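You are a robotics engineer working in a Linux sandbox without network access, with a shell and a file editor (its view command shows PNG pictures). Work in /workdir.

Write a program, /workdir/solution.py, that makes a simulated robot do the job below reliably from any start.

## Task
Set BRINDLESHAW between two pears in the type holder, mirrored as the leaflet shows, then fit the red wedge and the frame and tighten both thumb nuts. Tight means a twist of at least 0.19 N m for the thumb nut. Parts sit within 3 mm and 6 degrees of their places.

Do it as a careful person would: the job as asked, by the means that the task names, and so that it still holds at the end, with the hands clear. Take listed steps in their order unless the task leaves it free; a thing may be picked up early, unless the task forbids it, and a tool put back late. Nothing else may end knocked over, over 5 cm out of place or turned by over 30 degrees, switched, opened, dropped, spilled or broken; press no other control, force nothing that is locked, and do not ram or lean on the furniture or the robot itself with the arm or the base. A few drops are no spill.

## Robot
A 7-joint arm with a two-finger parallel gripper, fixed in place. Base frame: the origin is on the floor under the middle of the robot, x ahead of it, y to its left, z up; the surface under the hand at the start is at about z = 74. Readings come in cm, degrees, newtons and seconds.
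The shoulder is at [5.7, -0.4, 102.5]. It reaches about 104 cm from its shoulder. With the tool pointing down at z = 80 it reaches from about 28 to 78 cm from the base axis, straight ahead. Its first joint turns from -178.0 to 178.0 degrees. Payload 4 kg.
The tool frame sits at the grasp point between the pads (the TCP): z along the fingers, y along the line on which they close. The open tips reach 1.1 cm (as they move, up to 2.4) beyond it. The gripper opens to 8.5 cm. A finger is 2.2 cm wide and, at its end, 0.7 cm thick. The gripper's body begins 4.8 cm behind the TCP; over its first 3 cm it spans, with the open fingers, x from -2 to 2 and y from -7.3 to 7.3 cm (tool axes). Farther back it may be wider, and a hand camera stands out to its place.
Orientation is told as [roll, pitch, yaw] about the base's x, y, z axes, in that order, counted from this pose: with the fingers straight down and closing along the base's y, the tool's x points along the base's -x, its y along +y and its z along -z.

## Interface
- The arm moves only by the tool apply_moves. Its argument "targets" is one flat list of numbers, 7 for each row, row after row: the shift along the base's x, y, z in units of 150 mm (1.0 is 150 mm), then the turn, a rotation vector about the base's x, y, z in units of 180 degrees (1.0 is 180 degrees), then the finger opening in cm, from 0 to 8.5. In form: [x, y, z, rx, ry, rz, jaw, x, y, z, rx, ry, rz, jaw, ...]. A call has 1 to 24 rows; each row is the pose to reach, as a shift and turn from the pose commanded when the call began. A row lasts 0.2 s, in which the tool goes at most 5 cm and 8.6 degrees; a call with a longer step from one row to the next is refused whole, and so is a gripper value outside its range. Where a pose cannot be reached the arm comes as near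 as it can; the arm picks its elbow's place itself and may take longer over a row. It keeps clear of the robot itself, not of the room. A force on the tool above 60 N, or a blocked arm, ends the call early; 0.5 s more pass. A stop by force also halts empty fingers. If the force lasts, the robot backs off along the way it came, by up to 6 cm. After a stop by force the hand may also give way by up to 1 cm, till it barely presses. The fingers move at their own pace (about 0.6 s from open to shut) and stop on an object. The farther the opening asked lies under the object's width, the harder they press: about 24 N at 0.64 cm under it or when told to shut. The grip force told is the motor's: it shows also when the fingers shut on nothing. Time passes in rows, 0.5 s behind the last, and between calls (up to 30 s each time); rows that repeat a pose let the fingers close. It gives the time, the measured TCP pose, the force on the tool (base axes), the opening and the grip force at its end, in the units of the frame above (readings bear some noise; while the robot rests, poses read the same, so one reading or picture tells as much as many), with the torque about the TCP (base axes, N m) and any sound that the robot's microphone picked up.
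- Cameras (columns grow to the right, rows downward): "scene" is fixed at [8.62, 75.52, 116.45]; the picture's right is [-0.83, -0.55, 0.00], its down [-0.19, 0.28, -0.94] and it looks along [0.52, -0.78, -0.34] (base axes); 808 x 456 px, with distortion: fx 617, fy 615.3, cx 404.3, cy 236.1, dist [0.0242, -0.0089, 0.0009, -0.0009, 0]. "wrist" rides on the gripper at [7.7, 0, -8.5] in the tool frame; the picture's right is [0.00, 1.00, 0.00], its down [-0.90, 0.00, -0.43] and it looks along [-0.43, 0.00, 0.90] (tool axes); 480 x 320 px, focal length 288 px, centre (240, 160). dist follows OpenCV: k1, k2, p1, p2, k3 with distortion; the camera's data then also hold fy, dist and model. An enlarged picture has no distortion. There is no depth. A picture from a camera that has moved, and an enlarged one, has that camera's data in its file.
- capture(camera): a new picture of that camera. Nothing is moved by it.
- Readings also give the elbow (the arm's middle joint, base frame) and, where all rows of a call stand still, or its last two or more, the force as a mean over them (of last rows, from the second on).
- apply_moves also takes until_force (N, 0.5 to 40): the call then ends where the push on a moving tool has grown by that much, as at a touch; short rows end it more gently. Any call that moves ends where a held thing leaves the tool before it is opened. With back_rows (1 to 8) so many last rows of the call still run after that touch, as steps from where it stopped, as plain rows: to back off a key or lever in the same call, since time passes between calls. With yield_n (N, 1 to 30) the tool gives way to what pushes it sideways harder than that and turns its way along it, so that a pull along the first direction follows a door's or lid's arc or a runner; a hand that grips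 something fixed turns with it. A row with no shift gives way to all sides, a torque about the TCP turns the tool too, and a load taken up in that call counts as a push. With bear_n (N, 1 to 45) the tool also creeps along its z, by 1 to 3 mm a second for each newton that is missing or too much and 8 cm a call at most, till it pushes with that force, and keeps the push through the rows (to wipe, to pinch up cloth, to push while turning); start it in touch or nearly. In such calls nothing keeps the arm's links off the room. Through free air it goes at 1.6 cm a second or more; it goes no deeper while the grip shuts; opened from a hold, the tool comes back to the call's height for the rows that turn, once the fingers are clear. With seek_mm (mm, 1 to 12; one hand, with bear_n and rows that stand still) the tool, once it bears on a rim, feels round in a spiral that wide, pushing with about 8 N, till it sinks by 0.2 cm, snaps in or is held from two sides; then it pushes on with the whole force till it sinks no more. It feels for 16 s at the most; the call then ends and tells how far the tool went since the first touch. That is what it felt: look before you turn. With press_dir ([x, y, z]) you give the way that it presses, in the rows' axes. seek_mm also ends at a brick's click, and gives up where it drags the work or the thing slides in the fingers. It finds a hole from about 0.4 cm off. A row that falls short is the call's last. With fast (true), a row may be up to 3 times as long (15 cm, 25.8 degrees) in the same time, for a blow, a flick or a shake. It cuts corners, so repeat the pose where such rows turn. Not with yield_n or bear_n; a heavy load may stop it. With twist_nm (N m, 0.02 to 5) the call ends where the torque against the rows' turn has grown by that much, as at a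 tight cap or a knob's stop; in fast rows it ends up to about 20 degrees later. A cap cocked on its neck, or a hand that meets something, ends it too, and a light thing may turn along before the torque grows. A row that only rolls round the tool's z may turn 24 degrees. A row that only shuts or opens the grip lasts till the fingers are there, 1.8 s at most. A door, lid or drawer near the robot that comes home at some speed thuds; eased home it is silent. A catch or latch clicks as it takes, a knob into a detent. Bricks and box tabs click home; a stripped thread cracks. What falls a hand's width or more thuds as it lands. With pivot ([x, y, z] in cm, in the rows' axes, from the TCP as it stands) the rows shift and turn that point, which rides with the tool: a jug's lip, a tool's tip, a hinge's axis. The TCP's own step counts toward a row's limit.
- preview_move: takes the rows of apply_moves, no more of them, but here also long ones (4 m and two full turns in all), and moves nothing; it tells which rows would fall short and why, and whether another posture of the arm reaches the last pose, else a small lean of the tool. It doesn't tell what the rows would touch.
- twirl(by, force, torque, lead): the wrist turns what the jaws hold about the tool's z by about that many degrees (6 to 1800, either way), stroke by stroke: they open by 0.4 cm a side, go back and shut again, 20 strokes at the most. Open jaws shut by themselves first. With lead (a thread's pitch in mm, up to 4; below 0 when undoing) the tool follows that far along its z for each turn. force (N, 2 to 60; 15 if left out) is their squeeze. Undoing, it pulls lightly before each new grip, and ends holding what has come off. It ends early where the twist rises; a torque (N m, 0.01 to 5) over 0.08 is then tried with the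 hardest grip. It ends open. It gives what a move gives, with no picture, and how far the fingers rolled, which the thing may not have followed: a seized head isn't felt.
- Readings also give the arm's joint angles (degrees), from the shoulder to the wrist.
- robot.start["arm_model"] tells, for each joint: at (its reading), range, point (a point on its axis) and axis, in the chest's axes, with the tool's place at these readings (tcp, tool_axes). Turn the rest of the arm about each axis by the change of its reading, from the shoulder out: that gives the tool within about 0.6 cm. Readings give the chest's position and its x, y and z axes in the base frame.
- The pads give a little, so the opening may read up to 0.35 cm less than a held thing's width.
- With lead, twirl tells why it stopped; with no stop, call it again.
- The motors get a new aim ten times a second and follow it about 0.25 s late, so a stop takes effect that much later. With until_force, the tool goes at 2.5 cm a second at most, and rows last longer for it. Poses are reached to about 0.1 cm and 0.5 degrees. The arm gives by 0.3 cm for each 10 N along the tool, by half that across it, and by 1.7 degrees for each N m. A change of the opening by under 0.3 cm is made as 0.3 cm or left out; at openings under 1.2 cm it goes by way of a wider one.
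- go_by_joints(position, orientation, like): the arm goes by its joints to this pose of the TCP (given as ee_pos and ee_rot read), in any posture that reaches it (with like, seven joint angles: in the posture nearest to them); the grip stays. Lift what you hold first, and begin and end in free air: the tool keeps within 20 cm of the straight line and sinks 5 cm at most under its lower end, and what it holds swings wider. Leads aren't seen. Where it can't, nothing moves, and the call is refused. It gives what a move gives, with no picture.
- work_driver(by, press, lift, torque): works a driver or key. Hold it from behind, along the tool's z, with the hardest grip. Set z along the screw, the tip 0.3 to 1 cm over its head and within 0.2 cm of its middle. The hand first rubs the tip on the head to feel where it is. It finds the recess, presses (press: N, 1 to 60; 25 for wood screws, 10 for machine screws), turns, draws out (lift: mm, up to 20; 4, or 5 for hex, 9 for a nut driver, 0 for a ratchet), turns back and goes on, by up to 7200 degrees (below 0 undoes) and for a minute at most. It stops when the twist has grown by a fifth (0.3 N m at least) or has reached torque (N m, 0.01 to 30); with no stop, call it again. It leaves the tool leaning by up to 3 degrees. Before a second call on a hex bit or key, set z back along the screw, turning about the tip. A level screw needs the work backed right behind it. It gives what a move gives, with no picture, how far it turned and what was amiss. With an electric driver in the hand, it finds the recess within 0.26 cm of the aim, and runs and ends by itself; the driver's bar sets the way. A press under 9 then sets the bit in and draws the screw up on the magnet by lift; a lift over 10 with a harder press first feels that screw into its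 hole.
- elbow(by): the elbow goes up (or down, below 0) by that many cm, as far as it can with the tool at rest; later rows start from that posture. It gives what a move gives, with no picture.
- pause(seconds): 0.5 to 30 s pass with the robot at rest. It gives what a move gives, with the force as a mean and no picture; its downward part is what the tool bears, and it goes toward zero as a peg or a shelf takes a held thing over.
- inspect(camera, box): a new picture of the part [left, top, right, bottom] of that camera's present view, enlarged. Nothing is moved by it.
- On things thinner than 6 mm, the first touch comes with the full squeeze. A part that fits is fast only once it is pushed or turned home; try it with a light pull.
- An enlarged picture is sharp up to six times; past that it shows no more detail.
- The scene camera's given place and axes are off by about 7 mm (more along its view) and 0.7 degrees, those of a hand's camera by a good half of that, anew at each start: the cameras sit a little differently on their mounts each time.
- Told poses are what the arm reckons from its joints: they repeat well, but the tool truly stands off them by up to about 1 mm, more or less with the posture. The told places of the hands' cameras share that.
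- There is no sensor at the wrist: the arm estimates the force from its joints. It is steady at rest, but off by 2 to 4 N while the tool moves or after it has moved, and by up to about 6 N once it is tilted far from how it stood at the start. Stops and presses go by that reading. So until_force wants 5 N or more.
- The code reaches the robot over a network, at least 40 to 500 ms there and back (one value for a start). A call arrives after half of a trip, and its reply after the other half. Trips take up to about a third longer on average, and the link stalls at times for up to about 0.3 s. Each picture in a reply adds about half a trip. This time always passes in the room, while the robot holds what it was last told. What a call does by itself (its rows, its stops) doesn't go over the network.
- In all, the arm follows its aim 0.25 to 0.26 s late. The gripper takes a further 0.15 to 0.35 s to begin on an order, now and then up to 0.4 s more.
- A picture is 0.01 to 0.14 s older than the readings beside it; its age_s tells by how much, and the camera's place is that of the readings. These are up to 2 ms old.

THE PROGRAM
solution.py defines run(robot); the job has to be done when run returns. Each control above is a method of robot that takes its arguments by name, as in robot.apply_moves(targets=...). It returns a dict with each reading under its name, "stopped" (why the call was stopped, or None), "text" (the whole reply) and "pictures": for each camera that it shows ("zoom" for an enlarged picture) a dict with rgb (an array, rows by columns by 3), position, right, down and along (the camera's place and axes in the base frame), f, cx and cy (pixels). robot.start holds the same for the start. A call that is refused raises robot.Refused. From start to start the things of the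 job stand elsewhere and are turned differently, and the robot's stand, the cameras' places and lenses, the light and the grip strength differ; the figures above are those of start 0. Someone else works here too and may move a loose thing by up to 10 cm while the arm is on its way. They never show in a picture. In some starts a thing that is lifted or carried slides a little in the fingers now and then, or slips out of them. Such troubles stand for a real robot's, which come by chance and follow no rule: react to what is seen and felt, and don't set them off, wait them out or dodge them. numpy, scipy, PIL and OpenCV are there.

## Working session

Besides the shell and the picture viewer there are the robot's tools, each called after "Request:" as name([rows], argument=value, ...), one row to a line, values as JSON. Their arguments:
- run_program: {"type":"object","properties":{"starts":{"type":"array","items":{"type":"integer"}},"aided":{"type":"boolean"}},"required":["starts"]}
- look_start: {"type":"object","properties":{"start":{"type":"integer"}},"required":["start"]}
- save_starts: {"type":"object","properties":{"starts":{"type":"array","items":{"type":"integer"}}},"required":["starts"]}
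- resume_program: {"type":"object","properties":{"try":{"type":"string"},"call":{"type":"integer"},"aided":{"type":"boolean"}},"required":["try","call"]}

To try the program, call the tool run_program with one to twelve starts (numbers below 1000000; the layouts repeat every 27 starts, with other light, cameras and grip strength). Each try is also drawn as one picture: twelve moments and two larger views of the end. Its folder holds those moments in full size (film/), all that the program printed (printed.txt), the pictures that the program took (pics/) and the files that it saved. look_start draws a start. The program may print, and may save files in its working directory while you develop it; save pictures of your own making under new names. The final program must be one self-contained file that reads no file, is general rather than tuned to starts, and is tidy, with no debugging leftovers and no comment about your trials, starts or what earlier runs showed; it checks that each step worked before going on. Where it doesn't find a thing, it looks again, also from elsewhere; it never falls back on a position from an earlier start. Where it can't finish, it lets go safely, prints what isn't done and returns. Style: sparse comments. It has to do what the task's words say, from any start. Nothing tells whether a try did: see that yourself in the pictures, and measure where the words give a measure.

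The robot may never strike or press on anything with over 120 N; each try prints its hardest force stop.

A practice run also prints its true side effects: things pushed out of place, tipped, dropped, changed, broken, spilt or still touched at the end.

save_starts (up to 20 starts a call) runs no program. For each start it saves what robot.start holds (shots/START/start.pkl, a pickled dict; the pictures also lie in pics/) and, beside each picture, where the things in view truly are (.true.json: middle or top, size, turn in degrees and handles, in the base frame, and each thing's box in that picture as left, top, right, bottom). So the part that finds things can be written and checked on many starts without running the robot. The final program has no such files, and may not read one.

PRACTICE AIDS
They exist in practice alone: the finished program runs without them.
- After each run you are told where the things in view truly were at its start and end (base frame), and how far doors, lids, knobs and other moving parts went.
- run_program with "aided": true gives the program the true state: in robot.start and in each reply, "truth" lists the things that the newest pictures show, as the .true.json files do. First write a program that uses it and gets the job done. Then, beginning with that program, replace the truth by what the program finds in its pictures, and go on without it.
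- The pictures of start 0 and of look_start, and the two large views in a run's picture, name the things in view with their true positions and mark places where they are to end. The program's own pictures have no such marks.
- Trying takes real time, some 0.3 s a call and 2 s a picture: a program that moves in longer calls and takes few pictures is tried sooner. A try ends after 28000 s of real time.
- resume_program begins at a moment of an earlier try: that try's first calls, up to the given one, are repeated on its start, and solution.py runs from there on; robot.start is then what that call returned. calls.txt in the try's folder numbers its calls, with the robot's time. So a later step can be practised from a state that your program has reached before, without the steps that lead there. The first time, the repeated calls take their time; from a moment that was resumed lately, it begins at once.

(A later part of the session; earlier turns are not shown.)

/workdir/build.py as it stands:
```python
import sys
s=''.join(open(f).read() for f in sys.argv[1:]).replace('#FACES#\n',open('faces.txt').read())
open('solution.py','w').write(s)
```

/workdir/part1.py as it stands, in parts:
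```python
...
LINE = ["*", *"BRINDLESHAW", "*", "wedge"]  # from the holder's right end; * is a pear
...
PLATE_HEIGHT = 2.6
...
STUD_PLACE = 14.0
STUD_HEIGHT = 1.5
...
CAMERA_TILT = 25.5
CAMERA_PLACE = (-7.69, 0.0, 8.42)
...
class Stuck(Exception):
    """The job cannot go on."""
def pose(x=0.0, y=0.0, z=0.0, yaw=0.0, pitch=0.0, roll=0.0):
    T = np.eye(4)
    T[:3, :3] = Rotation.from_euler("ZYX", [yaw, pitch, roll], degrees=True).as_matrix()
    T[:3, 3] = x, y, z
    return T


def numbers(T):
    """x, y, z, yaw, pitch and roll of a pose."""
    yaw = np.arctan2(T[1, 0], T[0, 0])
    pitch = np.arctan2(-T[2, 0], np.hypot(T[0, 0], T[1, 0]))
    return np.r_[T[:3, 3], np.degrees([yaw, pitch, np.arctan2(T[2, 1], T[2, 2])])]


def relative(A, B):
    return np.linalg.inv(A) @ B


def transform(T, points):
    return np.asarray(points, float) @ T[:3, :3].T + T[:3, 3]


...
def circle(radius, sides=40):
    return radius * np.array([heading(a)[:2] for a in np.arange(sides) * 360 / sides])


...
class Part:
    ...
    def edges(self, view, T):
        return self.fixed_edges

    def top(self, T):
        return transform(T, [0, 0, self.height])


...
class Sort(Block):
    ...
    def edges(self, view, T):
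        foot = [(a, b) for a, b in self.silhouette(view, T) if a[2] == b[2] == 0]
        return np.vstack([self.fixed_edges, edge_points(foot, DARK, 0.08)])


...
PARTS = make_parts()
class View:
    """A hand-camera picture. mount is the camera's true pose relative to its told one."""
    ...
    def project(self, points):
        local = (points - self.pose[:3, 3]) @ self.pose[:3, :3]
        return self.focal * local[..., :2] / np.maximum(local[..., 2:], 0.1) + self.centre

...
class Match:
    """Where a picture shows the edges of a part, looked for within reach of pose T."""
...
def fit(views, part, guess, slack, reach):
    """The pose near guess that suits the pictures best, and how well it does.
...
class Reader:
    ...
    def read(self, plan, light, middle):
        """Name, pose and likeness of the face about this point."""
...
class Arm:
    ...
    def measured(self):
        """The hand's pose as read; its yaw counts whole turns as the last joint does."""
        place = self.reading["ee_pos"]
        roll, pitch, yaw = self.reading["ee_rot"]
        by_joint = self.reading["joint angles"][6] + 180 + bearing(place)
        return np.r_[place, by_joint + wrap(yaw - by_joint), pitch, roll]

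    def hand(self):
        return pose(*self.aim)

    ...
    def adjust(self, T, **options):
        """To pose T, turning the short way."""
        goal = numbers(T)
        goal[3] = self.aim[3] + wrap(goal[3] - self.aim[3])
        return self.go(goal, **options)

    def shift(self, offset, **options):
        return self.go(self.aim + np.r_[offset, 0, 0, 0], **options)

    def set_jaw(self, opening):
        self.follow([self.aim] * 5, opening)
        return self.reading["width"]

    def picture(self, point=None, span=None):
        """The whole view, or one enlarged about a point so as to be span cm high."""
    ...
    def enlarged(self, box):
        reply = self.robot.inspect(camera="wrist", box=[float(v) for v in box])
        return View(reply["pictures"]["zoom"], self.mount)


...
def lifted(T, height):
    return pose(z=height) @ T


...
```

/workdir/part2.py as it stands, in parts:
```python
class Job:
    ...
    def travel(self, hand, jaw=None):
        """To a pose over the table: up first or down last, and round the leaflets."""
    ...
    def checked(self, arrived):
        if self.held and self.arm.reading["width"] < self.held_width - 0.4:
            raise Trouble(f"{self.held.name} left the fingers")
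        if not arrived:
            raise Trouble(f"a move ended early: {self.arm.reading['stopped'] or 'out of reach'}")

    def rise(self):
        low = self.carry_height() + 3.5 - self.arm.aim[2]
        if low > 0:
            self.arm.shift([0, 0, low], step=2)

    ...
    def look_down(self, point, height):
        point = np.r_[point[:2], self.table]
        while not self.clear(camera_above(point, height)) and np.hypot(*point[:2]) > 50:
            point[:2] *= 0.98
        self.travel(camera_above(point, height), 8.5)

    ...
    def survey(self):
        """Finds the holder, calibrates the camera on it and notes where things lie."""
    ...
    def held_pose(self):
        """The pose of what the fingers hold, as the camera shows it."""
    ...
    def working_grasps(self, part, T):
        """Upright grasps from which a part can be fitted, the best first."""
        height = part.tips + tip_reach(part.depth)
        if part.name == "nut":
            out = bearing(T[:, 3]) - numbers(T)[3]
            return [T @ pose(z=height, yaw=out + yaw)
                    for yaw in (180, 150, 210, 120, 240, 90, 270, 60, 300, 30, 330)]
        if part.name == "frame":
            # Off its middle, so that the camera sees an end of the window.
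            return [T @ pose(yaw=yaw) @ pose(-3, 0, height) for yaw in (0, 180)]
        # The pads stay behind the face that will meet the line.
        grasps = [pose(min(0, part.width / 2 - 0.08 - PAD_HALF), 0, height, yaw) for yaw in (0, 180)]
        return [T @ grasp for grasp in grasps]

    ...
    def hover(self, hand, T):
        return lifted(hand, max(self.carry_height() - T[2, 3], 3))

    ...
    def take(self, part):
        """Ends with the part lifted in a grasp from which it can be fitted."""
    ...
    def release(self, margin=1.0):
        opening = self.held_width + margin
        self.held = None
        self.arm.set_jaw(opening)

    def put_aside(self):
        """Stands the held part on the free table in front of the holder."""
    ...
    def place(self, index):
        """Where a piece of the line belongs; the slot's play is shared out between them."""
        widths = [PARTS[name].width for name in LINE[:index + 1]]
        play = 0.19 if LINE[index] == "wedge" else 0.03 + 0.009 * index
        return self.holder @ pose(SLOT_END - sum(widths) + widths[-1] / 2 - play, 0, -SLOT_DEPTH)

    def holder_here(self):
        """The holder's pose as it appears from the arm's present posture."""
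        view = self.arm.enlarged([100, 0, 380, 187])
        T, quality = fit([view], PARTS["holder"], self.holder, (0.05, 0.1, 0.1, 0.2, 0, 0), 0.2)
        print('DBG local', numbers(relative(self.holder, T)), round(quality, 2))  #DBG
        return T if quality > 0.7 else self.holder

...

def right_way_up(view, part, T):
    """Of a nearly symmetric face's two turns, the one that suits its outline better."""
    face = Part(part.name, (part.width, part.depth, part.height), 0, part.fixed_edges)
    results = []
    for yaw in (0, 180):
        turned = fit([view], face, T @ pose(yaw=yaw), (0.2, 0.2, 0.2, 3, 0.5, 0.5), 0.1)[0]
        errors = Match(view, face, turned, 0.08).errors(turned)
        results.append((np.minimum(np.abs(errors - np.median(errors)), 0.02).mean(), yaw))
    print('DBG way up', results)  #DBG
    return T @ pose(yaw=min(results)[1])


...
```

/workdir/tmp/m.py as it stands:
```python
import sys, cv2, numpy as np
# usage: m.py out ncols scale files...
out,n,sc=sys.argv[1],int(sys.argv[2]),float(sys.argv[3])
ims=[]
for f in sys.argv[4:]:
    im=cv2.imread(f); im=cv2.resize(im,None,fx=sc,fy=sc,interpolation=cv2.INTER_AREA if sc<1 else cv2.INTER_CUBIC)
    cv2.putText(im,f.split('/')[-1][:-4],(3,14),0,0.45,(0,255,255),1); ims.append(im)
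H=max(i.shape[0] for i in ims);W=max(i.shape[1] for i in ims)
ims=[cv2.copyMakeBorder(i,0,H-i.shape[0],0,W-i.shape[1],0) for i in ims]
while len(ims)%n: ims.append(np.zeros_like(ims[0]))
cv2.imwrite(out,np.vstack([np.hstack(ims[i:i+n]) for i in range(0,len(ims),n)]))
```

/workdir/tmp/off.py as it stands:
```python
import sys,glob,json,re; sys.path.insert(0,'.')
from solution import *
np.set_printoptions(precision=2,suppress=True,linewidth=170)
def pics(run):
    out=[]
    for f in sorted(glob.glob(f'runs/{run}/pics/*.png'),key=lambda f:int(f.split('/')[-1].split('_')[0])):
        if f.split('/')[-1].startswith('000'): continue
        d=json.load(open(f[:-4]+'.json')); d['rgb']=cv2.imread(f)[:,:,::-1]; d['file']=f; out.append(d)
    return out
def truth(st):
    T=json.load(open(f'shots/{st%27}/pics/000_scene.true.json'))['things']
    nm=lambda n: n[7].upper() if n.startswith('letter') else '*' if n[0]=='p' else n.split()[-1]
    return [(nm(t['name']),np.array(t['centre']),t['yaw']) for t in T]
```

```bash
cd /workdir && python3 - <<'E'
s=open('part2.py').read()
a=s.index("    def holder_here(self):")
b=s.index("def right_way_up")
s=s[:a]+'''    def carry(self, T):
        """Brings the held part to hover over pose T."""
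        self.travel(self.hover(T @ np.linalg.inv(self.grip), T))

    def bring(self, T, height, **options):
        """Moves the held part to this height over pose T; False if it touched something."""
        arrived = self.arm.adjust(lifted(T, height) @ np.linalg.inv(self.grip), **options)
        self.checked(True)
        print('DBG bring', height, arrived, numbers(relative(T, pose(*self.arm.measured()) @ self.grip)), self.arm.reading['wrist_force'], self.arm.reading['ft_torque'])  #DBG
        return arrived

    def height_over(self, T):
        return (pose(*self.arm.measured()) @ self.grip)[2, 3] - T[2, 3]

    def set_piece(self, index):
        part, goal = PARTS[LINE[index]], self.place(index)
        self.take(part)
        self.carry(goal @ pose(x=-4))
        self.held_pose()
        beside = goal @ pose(x=0 if part.name == "wedge" else -0.3)
        self.checked(self.bring(beside, 2.8, step=1.5))
        self.checked(self.bring(beside, 1.0, step=0.8, until_force=8))
        self.checked(self.bring(beside, 0.15, step=0.2, until_force=7))
        self.bring(goal, 0.15, step=0.1, until_force=8)
        self.bring(goal, -0.35, step=0.1, until_force=5)
        self.release()
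        self.arm.shift([0, 0, 3], step=1)
        view = self.arm.picture(part.top(goal), 4.5)
        T, quality = fit([view], part, goal, (0.3, 0.1, 0.1, 3, 2, 1), 0.3)
        print('DBG set', part.name, numbers(relative(goal, T)), round(quality, 2))  #DBG
        self.placed = index + 1

    def fit_frame(self):
        self.take(PARTS["frame"])
        goal = self.holder
        self.carry(goal @ pose(y=5))
        self.held_pose()
        self.carry(goal)
        self.held_pose()
        self.checked(self.bring(goal, 1.9, step=0.3))
        self.arm.enlarged([100, 0, 380, 187])
        self.bring(goal, -0.3, step=0.15, until_force=8)
        self.arm.enlarged([100, 0, 380, 187])
        self.release()
        self.rise()
        self.look_down(goal[:3, 3], 30)
        self.arm.picture()

    def attempt(self, step, *arguments):
        for _ in range(5):
            try:
                return step(*arguments)
            except Trouble as trouble:
                print(f"Trying again: {trouble}")
                self.recover()
        raise Stuck("a step failed five times")

    def recover(self):
        if self.held and self.arm.reading["width"] > self.held_width - 0.4:
            self.rise()
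            self.put_aside()
        elif self.held:
            self.lost_at, self.held = (self.arm.hand() @ self.grip)[:3, 3], None
            print('DBG lost at', self.lost_at, self.arm.reading['text'])  #DBG
        else:
            self.arm.set_jaw(self.arm.reading["width"] + 1)
        self.rise()

    def run(self):
        self.survey()
        for index in range(len(LINE)):
            self.attempt(self.set_piece, index)
        import pickle; pickle.dump(dict(holder=self.holder, mount=self.arm.mount, horizon=self.horizon, sightings=self.sightings, start={k: v for k, v in self.robot.start.items() if k != 'pictures'}), open('state.pkl', 'wb'))  #DBG
        self.fit_frame()


'''+s[b:]
s=s.replace("pose(-3, 0, height)","pose(-3.5, 0, height)")
open('part2.py','w').write(s)
E
python3 build.py part1.py part2.py
```

```text
(no output)
```

Request:
run_program(starts=[0])

```text
start 0: the program ran to its end; ended at 534 s after 361 calls; force stops 0; side effects: none; picture: runs/012_start0/film.png
truly, at the start (base frame, cm): pear ornament middle [52.7, 29.6, 75.6], turned 128.0 degrees; letter b type middle [60.2, 26.8, 75.6], turned 36.0 degrees; letter r type middle [51.1, -34.3, 75.6], turned -104.0 degrees; letter i type middle [47.5, 27.2, 75.6], turned -69.0 degrees; letter n type middle [54.5, -46.6, 75.6], turned 93.0 degrees; letter d type middle [49.9, 22.0, 75.6], turned -68.0 degrees; letter l type middle [50.0, -39.9, 75.6], turned 160.0 degrees; letter e type middle [55.6, -41.0, 75.6], turned -96.0 degrees; letter s type middle [55.1, 24.4, 75.6], turned -56.0 degrees; letter h type middle [55.4, 37.1, 75.6], turned -76.0 degrees; letter a type middle [45.1, 32.3, 75.6], turned -152.0 degrees; letter w type middle [50.3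, 34.7, 75.6], turned -78.0 degrees; pear ornament middle [48.9, -45.5, 75.6], turned -97.0 degrees; locking wedge middle [44.4, -38.8, 75.4], turned -12.0 degrees; locking frame middle [66.0, -9.1, 75.7], turned -89.0 degrees; thumb nut middle [75.7, 3.1, 74.5], turned -82.0 degrees
truly, at the end (base frame, cm): pear ornament middle [56.5, -14.8, 77.2], turned -90.0 degrees; letter b type middle [56.5, -13.3, 77.2], turned -90.0 degrees; letter r type middle [56.5, -11.6, 77.2], turned -90.0 degrees; letter i type middle [56.5, -10.4, 77.2], turned -90.0 degrees; letter n type middle [56.5, -9.2, 77.2], turned -90.0 degrees; letter d type middle [56.5, -7.6, 77.2], turned -90.0 degrees; letter l type middle [56.5, -6.2, 77.2], turned -90.0 degrees; letter e type middle [56.5, -4.8, 77.2], turned -90.0 degrees; letter s type middle [56.5, -3.3, 77.2], turned -90.0 degrees; letter h type middle [56.5, -1.8, 77.2], turned -90.0 degrees; letter a type middle [56.5, -0.2, 77.2], turned -90.0 degrees; letter w type middle [56.5, 1.8, 77.2], turned -90.0 degrees; pear ornament middle [56.5, 3.6, 77.2], turned -90.0 degrees; locking wedge middle [56.5, 4.8, 77.0], turned -90.0 degrees; locking frame middle [56.5, -5.0, 76.9], turned -90.0 degrees; thumb nut middle [75.7, 3.1, 74.5], turned -82.0 degrees
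  0.26 -0.24 -0.07] [1.1, 0.8, 0.7] [-0.12, 0.13, 0.0]
DBG bring -0.35 False [ 0.04 -0.01  0.01  0.26 -0.34 -0.17] [1.4, 0.6, 1.2] [-0.05, 0.27, 0.06]
DBG set W [-0.03 -0.04  0.    0.09 -0.03  0.05] 0.99
DBG examine * [ 48.87 -45.46  74.35 -97.35  -0.     0.  ] 0.98
DBG gripped * 2.01 23.9 True [ 48.94 -44.97  77.75 262.65   0.     0.  ] [-0.3, -1.8, -1.0]
DBG tight * [ 0.02 -0.02 -0.01  0.23 -0.1  -0.04] 1.0
DBG held * [ 0.02 -0.02 -0.01  0.23 -0.1  -0.04] 1.05
DBG bring 2.8 True [0.01 0.03 2.74 0.05 0.   0.06] [-0.9, -1.1, -1.0] [0.15, -0.13, 0.06]
DBG bring 1.0 True [-0.03 -0.    0.96  0.05  0.    0.06] [0.5, -0.5, 0.1] [0.13, 0.13, 0.1]
DBG bring 0.15 True [0.04 0.01 0.14 0.05 0.   0.06] [-0.1, -1.7, 0.9] [0.22, -0.05, 0.24]
DBG bring 0.15 True [ 0.01 -0.02  0.11  0.05  0.    0.06] [0.7, -0.7, 0.0] [0.33, 0.04, 0.21]
DBG bring -0.35 False [ 0.   -0.   -0.04  0.05  0.    0.06] [0.8, -1.2, 1.2] [0.19, 0.18, 0.23]
DBG set * [-0.   -0.02  0.03 -0.05 -0.12  0.04] 0.91
DBG examine wedge [ 44.51 -38.76  74.15 168.27  -0.     0.  ] 1.0
DBG gripped wedge 2.01 23.7 True [ 43.89 -38.63  77.51 -11.73   0.     0.  ] [2.2, -1.1, -0.3]
DBG tight wedge [-0.06 -0.04 -0.28 -0.06 -1.49  0.28] 0.61
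DBG held wedge [ 0.15 -0.01 -0.57  0.2  -0.95  0.4 ] 0.67
DBG bring 2.8 True [ 0.04 -0.03  2.83  0.12 -0.05 -0.2 ] [0.9, -2.0, -0.7] [0.21, 0.17, -0.05]
DBG bring 1.0 True [ 0.    0.01  1.04  0.12 -0.05 -0.2 ] [1.5, -2.0, 0.3] [0.28, 0.07, 0.07]
DBG bring 0.15 True [ 0.02  0.02  0.13  0.12 -0.05 -0.2 ] [0.8, -0.5, 0.7] [0.07, 0.1, 0.07]
DBG bring 0.15 True [ 0.02  0.03  0.16  0.12 -0.05 -0.1 ] [0.8, -0.5, 0.7] [0.08, 0.1, 0.07]
DBG bring -0.35 True [ 0.15  0.   -0.19  0.12 -0.25 -0.1 ] [1.3, -3.0, 2.8] [0.02, 0.04, 0.05]
DBG set wedge [ 0.36 -0.12  0.02 -1.31 -7.77 -2.92] 0.6
solution.py:489: RuntimeWarning: invalid value encountered in sqrt
  return np.sqrt(5.7 ** 2 - (opening / 2 - 0.6) ** 2) - 3.28
DBG examine frame [ 65.92  -9.02  75.41 -88.93  -0.     0.  ] 0.99
DBG gripped frame 4.59 24.0 True [ 65.85  -5.52  77.67 271.07   0.     0.  ] [0.2, -1.8, 0.7]
DBG tight frame [ 0.01  0.01 -0.02 -0.02 -0.29  0.1 ] 0.97
DBG held frame [ 0.01  0.01 -0.02 -0.02 -0.29  0.1 ] 1.02
DBG tight frame [ 0.02  0.    0.05 -0.01 -0.01 -0.1 ] 0.94
DBG held frame [ 0.02  0.    0.05 -0.01 -0.01 -0.1 ] 0.99
DBG bring 1.9 True [-0.04  0.01  1.86 -0.   -0.1  -0.1 ] [0.7, -2.2, -2.4] [0.48, 0.13, 0.01]
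DBG bring -0.3 False [ 0.02  0.03  0.05 -0.   -0.2   0.  ] [-0.2, -2.9, 0.3] [0.14, -0.09, -0.03]
```

```bash
cd /workdir && grep -E "Trying|lost|DBG set|held" runs/012_start0/printed.txt | cut -c1-300; ls runs/012_start0/pics/*.png | tail -12 | xargs python3 tmp/m.py tmp/a.png 4 0.8; tail -32 runs/012_start0/calls.txt | tr '\n' ';'
```

```text
DBG held * [-0.03  0.01 -0.01 -0.22 -0.12 -0.  ] 1.02
DBG set * [-0.06  0.05  0.    0.27 -0.08 -0.02] 0.97
DBG held B [-0.01 -0.05  0.03  0.2   0.09  0.08] 1.0
DBG set B [ 0.04  0.05  0.    0.1  -0.19  0.04] 0.85
DBG held R [ 0.06  0.01  0.02  0.16  0.02 -0.06] 1.05
DBG set R [-0.03 -0.01 -0.    0.01 -0.04 -0.11] 0.94
DBG held I [ 0.06 -0.06  0.02 -0.37 -0.35  0.1 ] 1.05
DBG set I [-0.06  0.03  0.02 -0.03  0.07 -0.13] 0.8
DBG held N [-0.05  0.05  0.01  0.22  0.27  0.01] 1.05
DBG set N [-0.01 -0.01 -0.    0.22  0.12 -0.04] 0.99
DBG held D [-0.02 -0.05 -0.   -0.17 -0.04  0.07] 1.05
DBG set D [-0.01  0.   -0.01  0.17 -0.03 -0.31] 0.92
DBG held L [-0.04 -0.   -0.06  0.6  -0.17 -0.03] 1.05
DBG set L [-0.03 -0.   -0.01  0.04  0.01 -0.21] 0.99
DBG held E [ 0.01 -0.03  0.02 -0.01 -0.11  0.05] 1.05
DBG set E [-0.04  0.01 -0.02 -0.07 -0.07 -0.09] 0.98
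DBG held S [ 0.09 -0.01 -0.02 -0.05  0.05 -0.04] 1.05
DBG set S [-0.01  0.    0.   -0.2   0.09  0.01] 0.94
DBG held H [ 0.02 -0.05 -0.05 -0.07 -0.06  0.03] 1.05
DBG set H [-0.02  0.01 -0.   -0.13  0.05  0.03] 0.95
DBG held A [-0.05  0.05 -0.07  0.44 -0.03 -0.08] 1.05
DBG set A [-0.05 -0.02  0.01  0.11  0.02 -0.01] 0.92
DBG held W [-0.01  0.   -0.04  0.14 -0.14 -0.07] 1.05
DBG set W [-0.03 -0.04  0.    0.09 -0.03  0.05] 0.99
DBG held * [ 0.02 -0.02 -0.01  0.23 -0.1  -0.04] 1.05
DBG set * [-0.   -0.02  0.03 -0.05 -0.12  0.04] 0.91
DBG held wedge [ 0.15 -0.01 -0.57  0.2  -0.95  0.4 ] 0.67
DBG set wedge [ 0.36 -0.12  0.02 -1.31 -7.77 -2.92] 0.6
DBG held frame [ 0.01  0.01 -0.02 -0.02 -0.29  0.1 ] 1.02
DBG held frame [ 0.02  0.    0.05 -0.01 -0.01 -0.1 ] 0.99
330 482.4 s apply_moves;331 484.4 s apply_moves;332 486.1 s apply_moves;333 490.8 s apply_moves;334 494.7 s apply_moves;335 494.8 s inspect;336 497.0 s apply_moves;337 498.6 s apply_moves;338 500.5 s apply_moves;339 501.6 s apply_moves;340 503.6 s apply_moves;341 505.7 s apply_moves;342 507.4 s apply_moves;343 507.5 s inspect;344 509.5 s apply_moves;345 509.7 s inspect;346 511.2 s apply_moves;347 513.0 s apply_moves;348 515.1 s apply_moves;349 516.6 s apply_moves;350 518.1 s apply_moves;351 518.2 s inspect;352 519.8 s apply_moves;353 520.0 s inspect;354 521.8 s apply_moves;355 521.9 s inspect;356 526.0 s apply_moves;357 526.2 s inspect;358 528.4 s apply_moves;359 529.6 s apply_moves;360 533.7 s apply_moves;361 533.9 s capture;
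```

View /workdir/tmp/a.png

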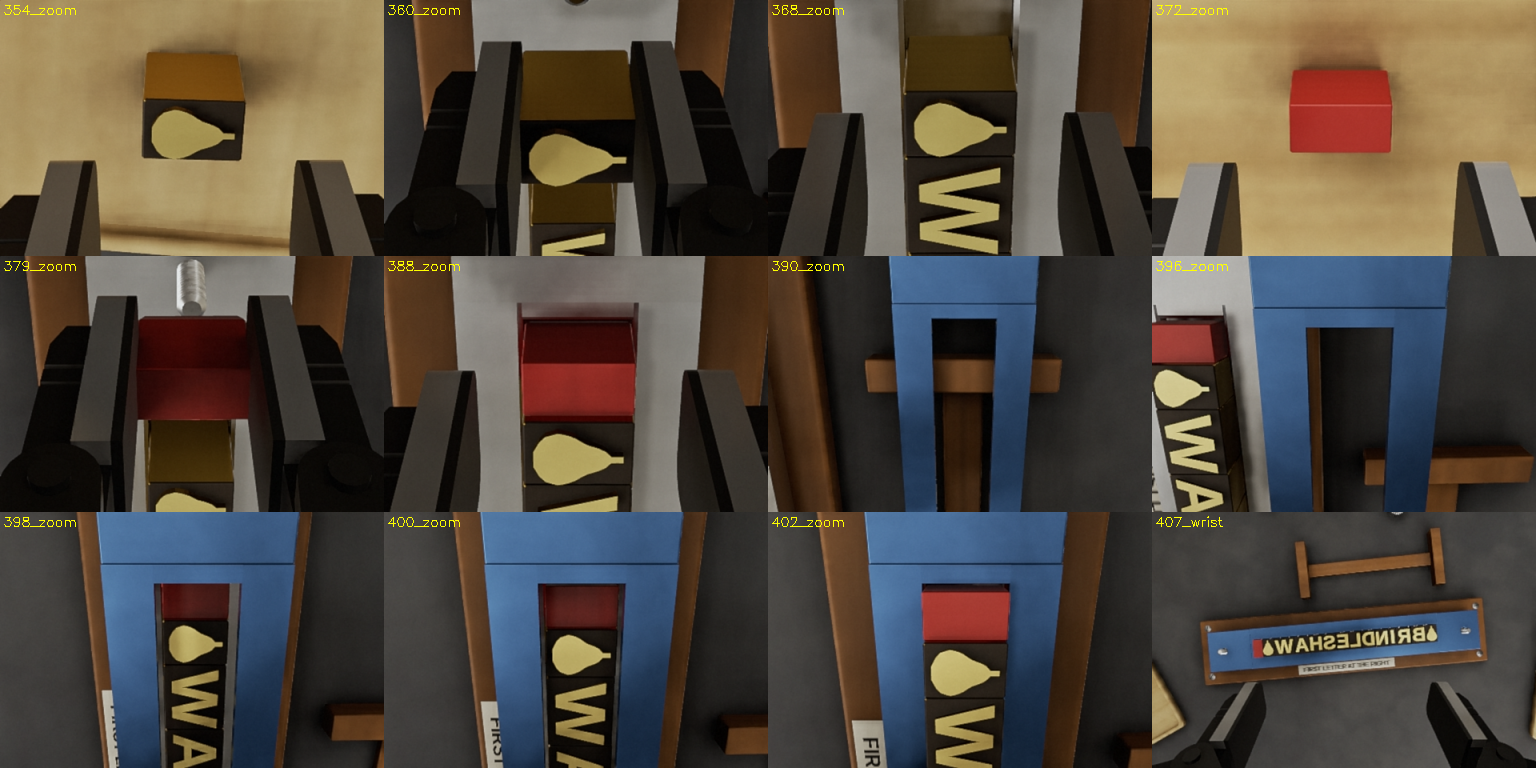

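```bash
cd /workdir && cat >> tmp/off.py <<'E'
import pickle
def pic(run,n):
    f=glob.glob(f'runs/{run}/pics/{n:03d}_*.png')[0]
    d=json.load(open(f[:-4]+'.json')); d['rgb']=cv2.imread(f)[:,:,::-1]; return d
def overlay(view,part,T,scale=2,gain=1,reach=0.15):
    im=cv2.resize(np.clip(view.rgb[:,:,::-1]*gain,0,255).astype(np.uint8),None,fx=scale,fy=scale,interpolation=cv2.INTER_CUBIC)
    for p in view.project(transform(T,part.edges(view,T)[:,:3])):
        cv2.circle(im,tuple(np.round(((p+.5)*scale-.5)*16).astype(int)),20,(0,255,0),-1,cv2.LINE_AA,4)
    for p in Match(view,part,T,reach).pixels:
        cv2.circle(im,tuple(np.round(((p+.5)*scale-.5)*16).astype(int)),16,(255,255,0),-1,cv2.LINE_AA,4)
    return im
E
cat > tmp/w.py <<'E'
from off import *
run='012_start0'; S=pickle.load(open(f'runs/{run}/state.pkl','rb')); m=S['mount']; H=S['holder']
print(numbers(m),numbers(H))
W=PARTS['wedge']
v=View(pic(run,372),m); T,q=fit([v],W,pose(44.4,-38.8,74.4,-12),(.4,.4,.02,8,0,0),.3); print(numbers(T),q)
a=overlay(v,W,T,3)[150:750,400:1050]
v2=View(pic(run,379),m)
axes = np.array([[0, 1, 0, 0], [1, 0, 0, 0], [0, 0, -1, 0], [0, 0, 0, 1]])
hand=v2.told@np.linalg.inv(pose(*CAMERA_PLACE, pitch=-CAMERA_TILT) @ axes)
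T2=hand@relative(pose(43.89,-38.63,77.51,-11.73),T)
b=overlay(v2,W,T2,3,2)[130:730,400:1050]
v3=View(pic(run,388),m); T3=H@pose(-9.9+.1,0,-.6)
c=overlay(v3,W,T3,3,1.3)[130:730,400:1050]
cv2.imwrite('tmp/a.png',np.hstack([a,b,c]))
E
PYTHONPATH=tmp python3 tmp/w.py; grep -h wedge -A12 shots/0/pics/000_scene.true.json | head -30; python3 -c "
import json
for t in json.load(open('/workdir/shots/0/pics/000_scene.true.json'))['things']: print(t)" | tail -4
```

```text
{"time_s": 0.0, "things": [{"name": "pear ornament", "centre": [52.7, 29.6, 75.6], "size": [1.4, 2.0, 2.3], "yaw": 128.0, "tilt": 0, "foot_top_z": [74.4, 76.7], "box": [301, 373, 320, 397]}, {"name": "letter b type", "centre": [60.2, 26.8, 75.6], "size": [1.6, 2.0, 2.3], "yaw": 36.0, "tilt": 0, "foot_top_z": [74.4, 76.7], "box": [273, 345, 289, 367]}, {"name": "letter r type", "centre": [51.1, -34.3, 75.6], "size": [1.6, 2.0, 2.3], "yaw": -104.0, "tilt": 0, "foot_top_z": [74.4, 76.7], "box": [530, 233, 544, 247]}, {"name": "letter i type", "centre": [47.5, 27.2, 75.6], "size": [0.9, 2.0, 2.3], "yaw": -69.0, "tilt": 0, "foot_top_z": [74.4, 76.7], "box": [348, 379, 367, 401]}, {"name": "letter n type", "centre": [54.5, -46.6, 75.6], "size": [1.5, 2.0, 2.3], "yaw": 93.0, "tilt": 0, "foot_top_z": [74.4, 76.7], "box": [539, 214, 551, 228]}, {"name": "letter d type", "centre": [49.9, 22.0, 75.6], "size": [1.6, 2.0, 2.3], "yaw": -68.0, "tilt": 0, "foot_top_z": [74.4, 76.7], "box": [359, 352, 378, 376]}, {"name": "letter l type", "centre": [50.0, -39.9, 75.6], "size": [1.3, 2.0, 2.3], "yaw": 160.0, "tilt": 0, "foot_top_z": [74.4, 76.7], "box": [546, 227, 559, 240]}, {"name": "letter e type", "centre": [55.6, -41.0, 75.6], "size": [1.4, 2.0, 2.3], "yaw": -96.0, "tilt": 0, "foot_top_z": [74.4, 76.7], "box": [523, 220, 536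, 234]}, {"name": "letter s type", "centre": [55.1, 24.4, 75.6], "size": [1.5, 2.0, 2.3], "yaw": -56.0, "tilt": 0, "foot_top_z": [74.4, 76.7], "box": [316, 349, 333, 371]}, {"name": "letter h type", "centre": [55.4, 37.1, 75.6], "size": [1.5, 2.0, 2.3], "yaw": -76.0, "tilt": 0, "foot_top_z": [74.4, 76.7], "box": [232, 394, 257, 422]}, {"name": "letter a type", "centre": [45.1, 32.3, 75.6], "size": [1.7, 2.0, 2.3], "yaw": -152.0, "tilt": 0, "foot_top_z": [74.4, 76.7], "box": [335, 405, 355, 434]}, {"name": "letter w type", "centre": [50.3, 34.7, 75.6], "size": [2.2, 2.0, 2.3], "yaw": -78.0, "tilt": 0, "foot_top_z": [74.4, 76.7], "box": [280, 397, 308, 430]}, {"name": "pear ornament", "centre": [48.9, -45.5, 75.6], "size": [1.4, 2.0, 2.3], "yaw": -97.0, "tilt": 0, "foot_top_z": [74.4, 76.7], "box": [561, 221, 574, 234]}, {"name": "locking wedge", "centre": [44.4, -38.8, 75.4], "size": [1.1, 2.0, 2.0], "yaw": -12.0, "tilt": 0, "foot_top_z": [74.4, 76.4], "box": [572, 234, 583, 247]}, {"name": "locking frame", "centre": [66.0, -9.1, 75.7], "size": [31.6, 4.6, 0.6], "yaw": -89.0, "tilt": 0, "foot_top_z": [75.4, 76.0], "box": [336, 233, 456, 296]}, {"name": "thumb nut", "centre": [75.7, 3.1, 74.5], "size": [2.6, 2.5, 1.0], "yaw": -82.0, "tilt": 0, "foot_top_z": [74.0, 75.0], "box": [307, 271, 323, 282]}]}
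{'name': 'pear ornament', 'centre': [48.9, -45.5, 75.6], 'size': [1.4, 2.0, 2.3], 'yaw': -97.0, 'tilt': 0, 'foot_top_z': [74.4, 76.7], 'box': [561, 221, 574, 234]}
{'name': 'locking wedge', 'centre': [44.4, -38.8, 75.4], 'size': [1.1, 2.0, 2.0], 'yaw': -12.0, 'tilt': 0, 'foot_top_z': [74.4, 76.4], 'box': [572, 234, 583, 247]}
{'name': 'locking frame', 'centre': [66.0, -9.1, 75.7], 'size': [31.6, 4.6, 0.6], 'yaw': -89.0, 'tilt': 0, 'foot_top_z': [75.4, 76.0], 'box': [336, 233, 456, 296]}
{'name': 'thumb nut', 'centre': [75.7, 3.1, 74.5], 'size': [2.6, 2.5, 1.0], 'yaw': -82.0, 'tilt': 0, 'foot_top_z': [74.0, 75.0], 'box': [307, 271, 323, 282]}Traceback (most recent call last):
  File "/workdir/tmp/w.py", line 1, in <module>
    from off import *
  File "/workdir/tmp/off.py", line 2, in <module>
    from solution import *
  File "/workdir/solution.py", line 7, in <module>
    import cv2
ModuleNotFoundError: No module named 'cv2'
```

View /workdir/tmp/a.png

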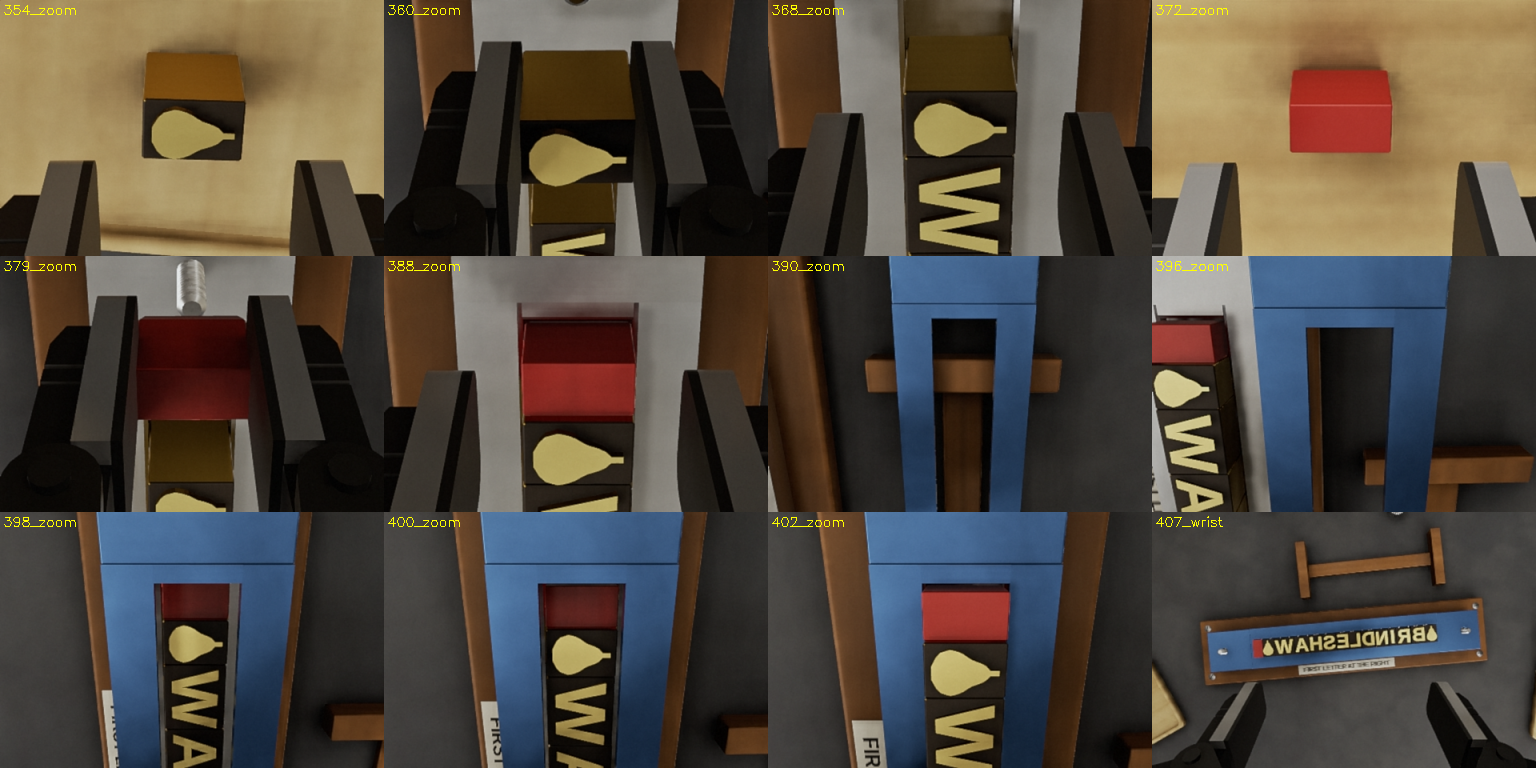

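```bash
cd /workdir && python3 tmp/w.py
```

```text
[-0.22 -0.08 -0.06  0.02  0.47 -0.  ] [ 56.48  -4.96  76.56 -90.02  -0.     0.  ]
[ 44.39 -38.73  74.37 -11.71  -0.     0.  ] 0.9837837837837838
```

View /workdir/tmp/a.png

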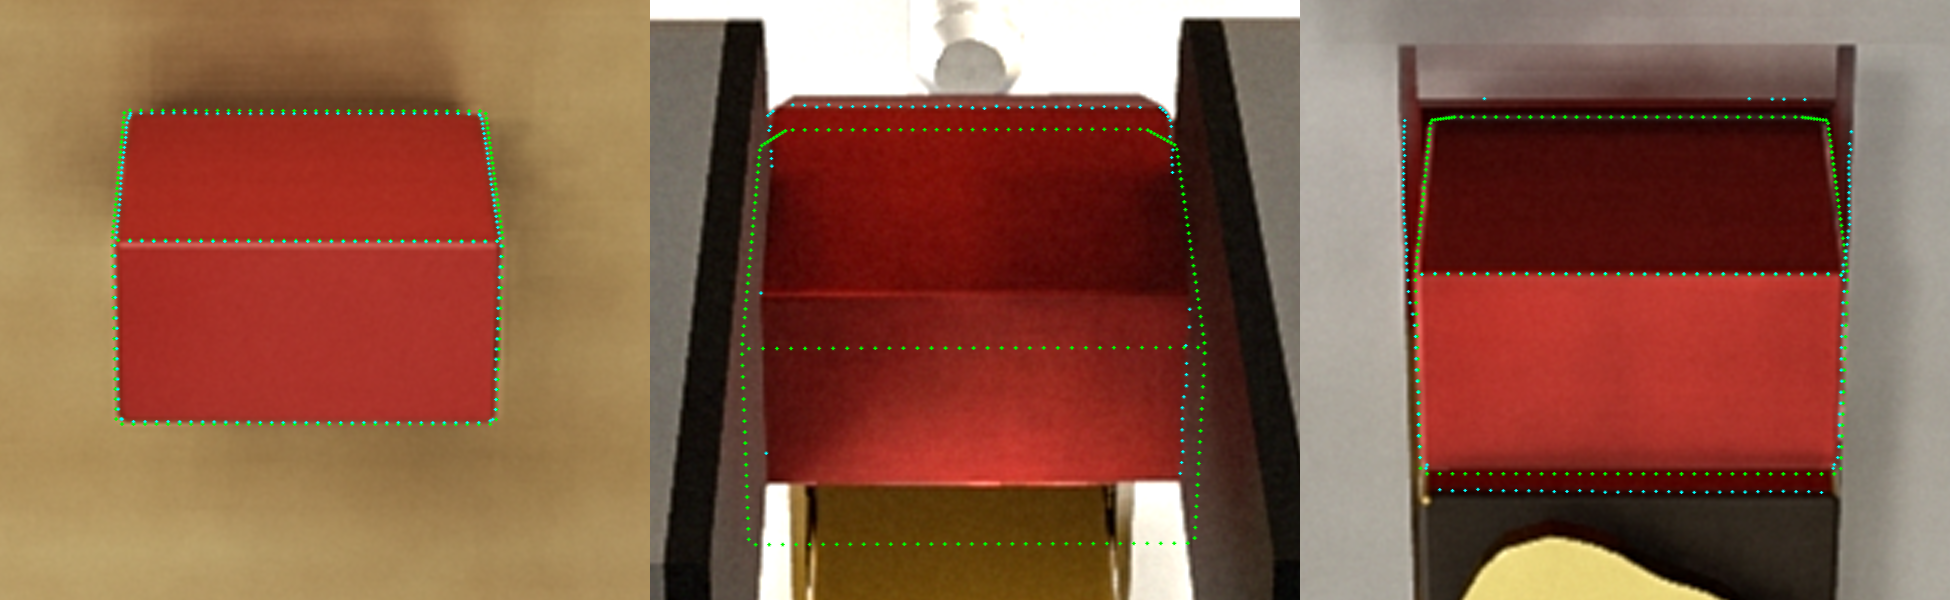

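```bash
cd /workdir && cat > resume.py <<'E'
# usage: resume.py run body.py  -> solution.py that restores the Job state of that run and runs body(job)
import sys,pickle,base64,subprocess
subprocess.run(['python3','build.py','part1.py','part2.py'])
S=open(f'runs/{sys.argv[1]}/state.pkl','rb').read()
s=open('solution.py').read()
s+=f'''

{open(sys.argv[2]).read()}

def run(robot):
    import pickle,base64
    np.set_printoptions(precision=2, suppress=True, linewidth=200)
    S=pickle.loads(base64.b64decode({base64.b64encode(S)!r}))
    robot.start.setdefault('arm_model',S['start']['arm_model'])
    job=Job(robot)
    job.holder,job.arm.mount,job.horizon,job.sightings=S['holder'],S['mount'],S['horizon'],S['sightings']
    job.table=job.holder[2,3]-PLATE_HEIGHT
    body(job)
'''
open('solution.py','w').write(s)
E
cat > tmp/b1.py <<'E'
def body(self):
    self.placed=14
    nut=PARTS['nut']
    self.take(nut)
    stud=self.holder@pose(STUD_PLACE,0,STUD_HEIGHT)
    self.grip[:3,:3]=np.eye(3)
    goal=stud@pose(yaw=180+90)
    self.carry(lifted(goal,0))
    self.held_pose()
    self.bring(goal,0.6,step=0.8)
    self.arm.picture(goal[:3,3],5)
    self.bring(goal,-1.0,step=0.15,until_force=6)
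    print(self.arm.reading['text'])
    self.arm.picture(goal[:3,3],5)
    for k in range(4):
        r=self.robot.twirl(by=720,force=15,torque=0.25,lead=1.0)
        print(r['text']); print([k for k in r])
        self.arm.reading=r; self.arm.aim=self.arm.measured()
        print(numbers(relative(goal,self.arm.hand()@self.grip)))
        self.arm.picture(goal[:3,3],5)
E
python3 resume.py 012_start0 tmp/b1.py
```

```text
(no output)
```

Request:
resume_program(try="012_start0", call=361)

```text
start 0: the program ran to its end; ended at 736 s after 21 calls; force stops 0; side effects: none; picture: runs/013_start0/film.png
truly, at the start (base frame, cm): pear ornament middle [52.7, 29.6, 75.6], turned 128.0 degrees; letter b type middle [60.2, 26.8, 75.6], turned 36.0 degrees; letter r type middle [51.1, -34.3, 75.6], turned -104.0 degrees; letter i type middle [47.5, 27.2, 75.6], turned -69.0 degrees; letter n type middle [54.5, -46.6, 75.6], turned 93.0 degrees; letter d type middle [49.9, 22.0, 75.6], turned -68.0 degrees; letter l type middle [50.0, -39.9, 75.6], turned 160.0 degrees; letter e type middle [55.6, -41.0, 75.6], turned -96.0 degrees; letter s type middle [55.1, 24.4, 75.6], turned -56.0 degrees; letter h type middle [55.4, 37.1, 75.6], turned -76.0 degrees; letter a type middle [45.1, 32.3, 75.6], turned -152.0 degrees; letter w type middle [50.3, 34.7, 75.6], turned -78.0 degrees; pear ornament middle [48.9, -45.5, 75.6], turned -97.0 degrees; locking wedge middle [44.4, -38.8, 75.4], turned -12.0 degrees; locking frame middle [66.0, -9.1, 75.7], turned -89.0 degrees; thumb nut middle [75.7, 3.1, 74.5], turned -82.0 degrees
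truly, at the end (base frame, cm): pear ornament middle [56.5, -14.8, 77.2], turned -90.0 degrees; letter b type middle [56.5, -13.3, 77.2], turned -90.0 degrees; letter r type middle [56.5, -11.6, 77.2], turned -90.0 degrees; letter i type middle [56.5, -10.4, 77.2], turned -90.0 degrees; letter n type middle [56.5, -9.2, 77.2], turned -90.0 degrees; letter d type middle [56.5, -7.6, 77.2], turned -90.0 degrees; letter l type middle [56.5, -6.2, 77.2], turned -90.0 degrees; letter e type middle [56.5, -4.8, 77.2], turned -90.0 degrees; letter s type middle [56.5, -3.3, 77.2], turned -90.0 degrees; letter h type middle [56.5, -1.8, 77.2], turned -90.0 degrees; letter a type middle [56.5, -0.2, 77.2], turned -90.0 degrees; letter w type middle [56.5, 1.8, 77.2], turned -90.0 degrees; pear ornament middle [56.5, 3.6, 77.2], turned -90.0 degrees; locking wedge middle [56.5, 4.8, 77.0], turned -90.0 degrees; locking frame middle [56.5, -5.0, 76.9], turned -90.0 degrees; thumb nut middle [56.5, -19.0, 77.7], turned 51.0 degrees
7, -130.5]
elbow: [39.0, 0.0, 128.61]
chest position: [0.0, 0.0, 102.48]
chest axes: [[1.0, 0.0, 0.0], [0.0, 1.0, 0.0], [0.0, 0.0, 1.0]]
fingers rolled: 720.0
strokes: 5
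['stopped', 'text', 'time_s', 'ee_pos', 'ee_rot', 'wrist_force', 'mean force', 'ft_torque', 'width', 'grasp_force', 'joint angles', 'elbow', 'chest position', 'chest axes', 'fingers rolled', 'strokes', 'pictures']
[ -0.03   0.06  -0.43 179.92   0.23   0.84]
time_s: 665.1
ee_pos: [56.49, -19.05, 80.08]
ee_rot: [0.9, -0.1, -0.2]
wrist_force: [0.4, -1.0, 0.8]
mean force: [0.27, -1.11, 0.69]
ft_torque: [0.11, 0.02, 0.05]
width: 3.81
grasp_force: 0.0
joint angles: [1.9, 51.7, 42.0, 85.9, -39.2, 58.1, -129.4]
elbow: [39.3, 0.39, 128.19]
chest position: [0.0, 0.0, 102.48]
chest axes: [[1.0, 0.0, 0.0], [0.0, 1.0, 0.0], [0.0, 0.0, 1.0]]
fingers rolled: 720.0
strokes: 5
['stopped', 'text', 'time_s', 'ee_pos', 'ee_rot', 'wrist_force', 'mean force', 'ft_torque', 'width', 'grasp_force', 'joint angles', 'elbow', 'chest position', 'chest axes', 'fingers rolled', 'strokes', 'pictures']
[ -0.11   0.05  -0.57 179.82   0.03   0.94]
time_s: 723.6
ee_pos: [56.51, -19.04, 79.96]
ee_rot: [1.1, -0.3, -0.3]
wrist_force: [-1.6, -1.6, 0.7]
mean force: [-1.58, -1.69, 0.7]
ft_torque: [0.28, -0.21, -0.09]
width: 3.81
grasp_force: 0.1
joint angles: [1.9, 51.8, 42.1, 86.1, -39.9, 58.0, -128.9]
elbow: [39.3, 0.39, 128.19]
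chest position: [0.0, 0.0, 102.48]
chest axes: [[1.0, 0.0, 0.0], [0.0, 1.0, 0.0], [0.0, 0.0, 1.0]]
fingers rolled: 720.0
strokes: 5
['stopped', 'text', 'time_s', 'ee_pos', 'ee_rot', 'wrist_force', 'mean force', 'ft_torque', 'width', 'grasp_force', 'joint angles', 'elbow', 'chest position', 'chest axes', 'fingers rolled', 'strokes', 'pictures']
[ -0.14   0.03  -0.69 179.72  -0.17   1.14]
time_s: 736.1
ee_pos: [56.49, -19.07, 79.97]
ee_rot: [1.0, 0.0, -21.5]
wrist_force: [0.6, -1.3, -0.8]
mean force: [0.55, -1.21, -0.72]
ft_torque: [0.17, 0.03, 0.16]
width: 3.81
grasp_force: 0.0
joint angles: [4.2, 53.3, 46.9, 86.4, -43.8, 59.9, -147.4]
elbow: [40.01, 1.82, 127.3]
chest position: [0.0, 0.0, 102.48]
chest axes: [[1.0, 0.0, 0.0], [0.0, 1.0, 0.0], [0.0, 0.0, 1.0]]
fingers rolled: 11.0
strokes: 2
stopped: the twist at the wrist rose to the torque asked for
['stopped', 'text', 'time_s', 'ee_pos', 'ee_rot', 'wrist_force', 'mean force', 'ft_torque', 'width', 'grasp_force', 'joint angles', 'elbow', 'chest position', 'chest axes', 'fingers rolled', 'strokes', 'pictures']
[ -0.12   0.1   -0.68 158.52   0.13   1.04]
```

```bash
cd /workdir && head -42 runs/013_start0/printed.txt | cut -c1-250; ls runs/013_start0/pics/*.png | tail -8 | xargs python3 tmp/m.py tmp/a.png 4 0.9; tail -12 runs/013_start0/calls.txt | tr '\n' ';'
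```

```text
DBG examine nut [75.69  3.16 74.    0.   -0.    0.  ] 0.96
DBG gripped nut 2.51 23.2 True [75.69  3.16 76.63 32.39  0.    0.  ] [0.3, -0.4, 1.9]
DBG tight nut [0.09 0.   0.05 0.   0.13 0.04] 1.0
DBG held nut [0.09 0.   0.05 0.   0.13 0.04] 1.05
DBG bring 0.6 True [0.08 0.03 0.56 0.02 0.13 0.14] [-0.1, -0.2, 1.2] [0.07, 0.06, 0.14]
DBG bring -1.0 False [ 0.05  0.07 -0.24 -0.18  0.13  0.14] [0.0, -1.0, 0.1] [0.25, 0.06, 0.02]
time_s: 556.8
ee_pos: [56.51, -19.02, 80.41]
ee_rot: [0.1, 0.0, 179.8]
wrist_force: [0.0, -1.0, 0.1]
ft_torque: [0.25, 0.06, 0.02]
width: 2.51
grasp_force: 22.4
joint angles: [-29.5, 47.1, -15.5, 84.5, 14.8, 50.4, 9.1]
elbow: [32.4, -15.61, 131.3]
joints allow a turn about the tool's z of: [240.0, -200.0]
chest position: [0.0, 0.0, 102.48]
chest axes: [[1.0, 0.0, 0.0], [0.0, 1.0, 0.0], [0.0, 0.0, 1.0]]
stopped in row 10: the force on the tool changed by as much as was asked; the commanded pose now lies on the row's line, as far along as the tool got
time_s: 606.4
ee_pos: [56.41, -19.06, 80.22]
ee_rot: [0.8, 0.1, -0.1]
wrist_force: [-0.6, -0.6, 0.4]
mean force: [-0.6, -0.63, 0.39]
ft_torque: [0.07, 0.02, 0.07]
width: 3.81
grasp_force: 0.0
joint angles: [1.2, 51.1, 40.5, 85.8, -37.6, 57.7, -130.5]
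elbow: [39.0, 0.0, 128.61]
chest position: [0.0, 0.0, 102.48]
chest axes: [[1.0, 0.0, 0.0], [0.0, 1.0, 0.0], [0.0, 0.0, 1.0]]
fingers rolled: 720.0
strokes: 5
['stopped', 'text', 'time_s', 'ee_pos', 'ee_rot', 'wrist_force', 'mean force', 'ft_torque', 'width', 'grasp_force', 'joint angles', 'elbow', 'chest position', 'chest axes', 'fingers rolled', 'strokes', 'pictures']
[ -0.03   0.06  -0.43 179.92   0.23   0.84]
time_s: 665.1
ee_pos: [56.49, -19.05, 80.08]
ee_rot: [0.9, -0.1, -0.2]
wrist_force: [0.4, -1.0, 0.8]
mean force: [0.27, -1.11, 0.69]
ft_torque: [0.11, 0.02, 0.05]
width: 3.81
371 553.8 s apply_moves;372 554.0 s inspect;373 556.8 s apply_moves;374 556.9 s inspect;375 606.4 s twirl;376 606.5 s inspect;377 665.1 s twirl;378 665.3 s inspect;379 723.6 s twirl;380 723.8 s inspect;381 736.1 s twirl;382 736.2 s inspect;
```

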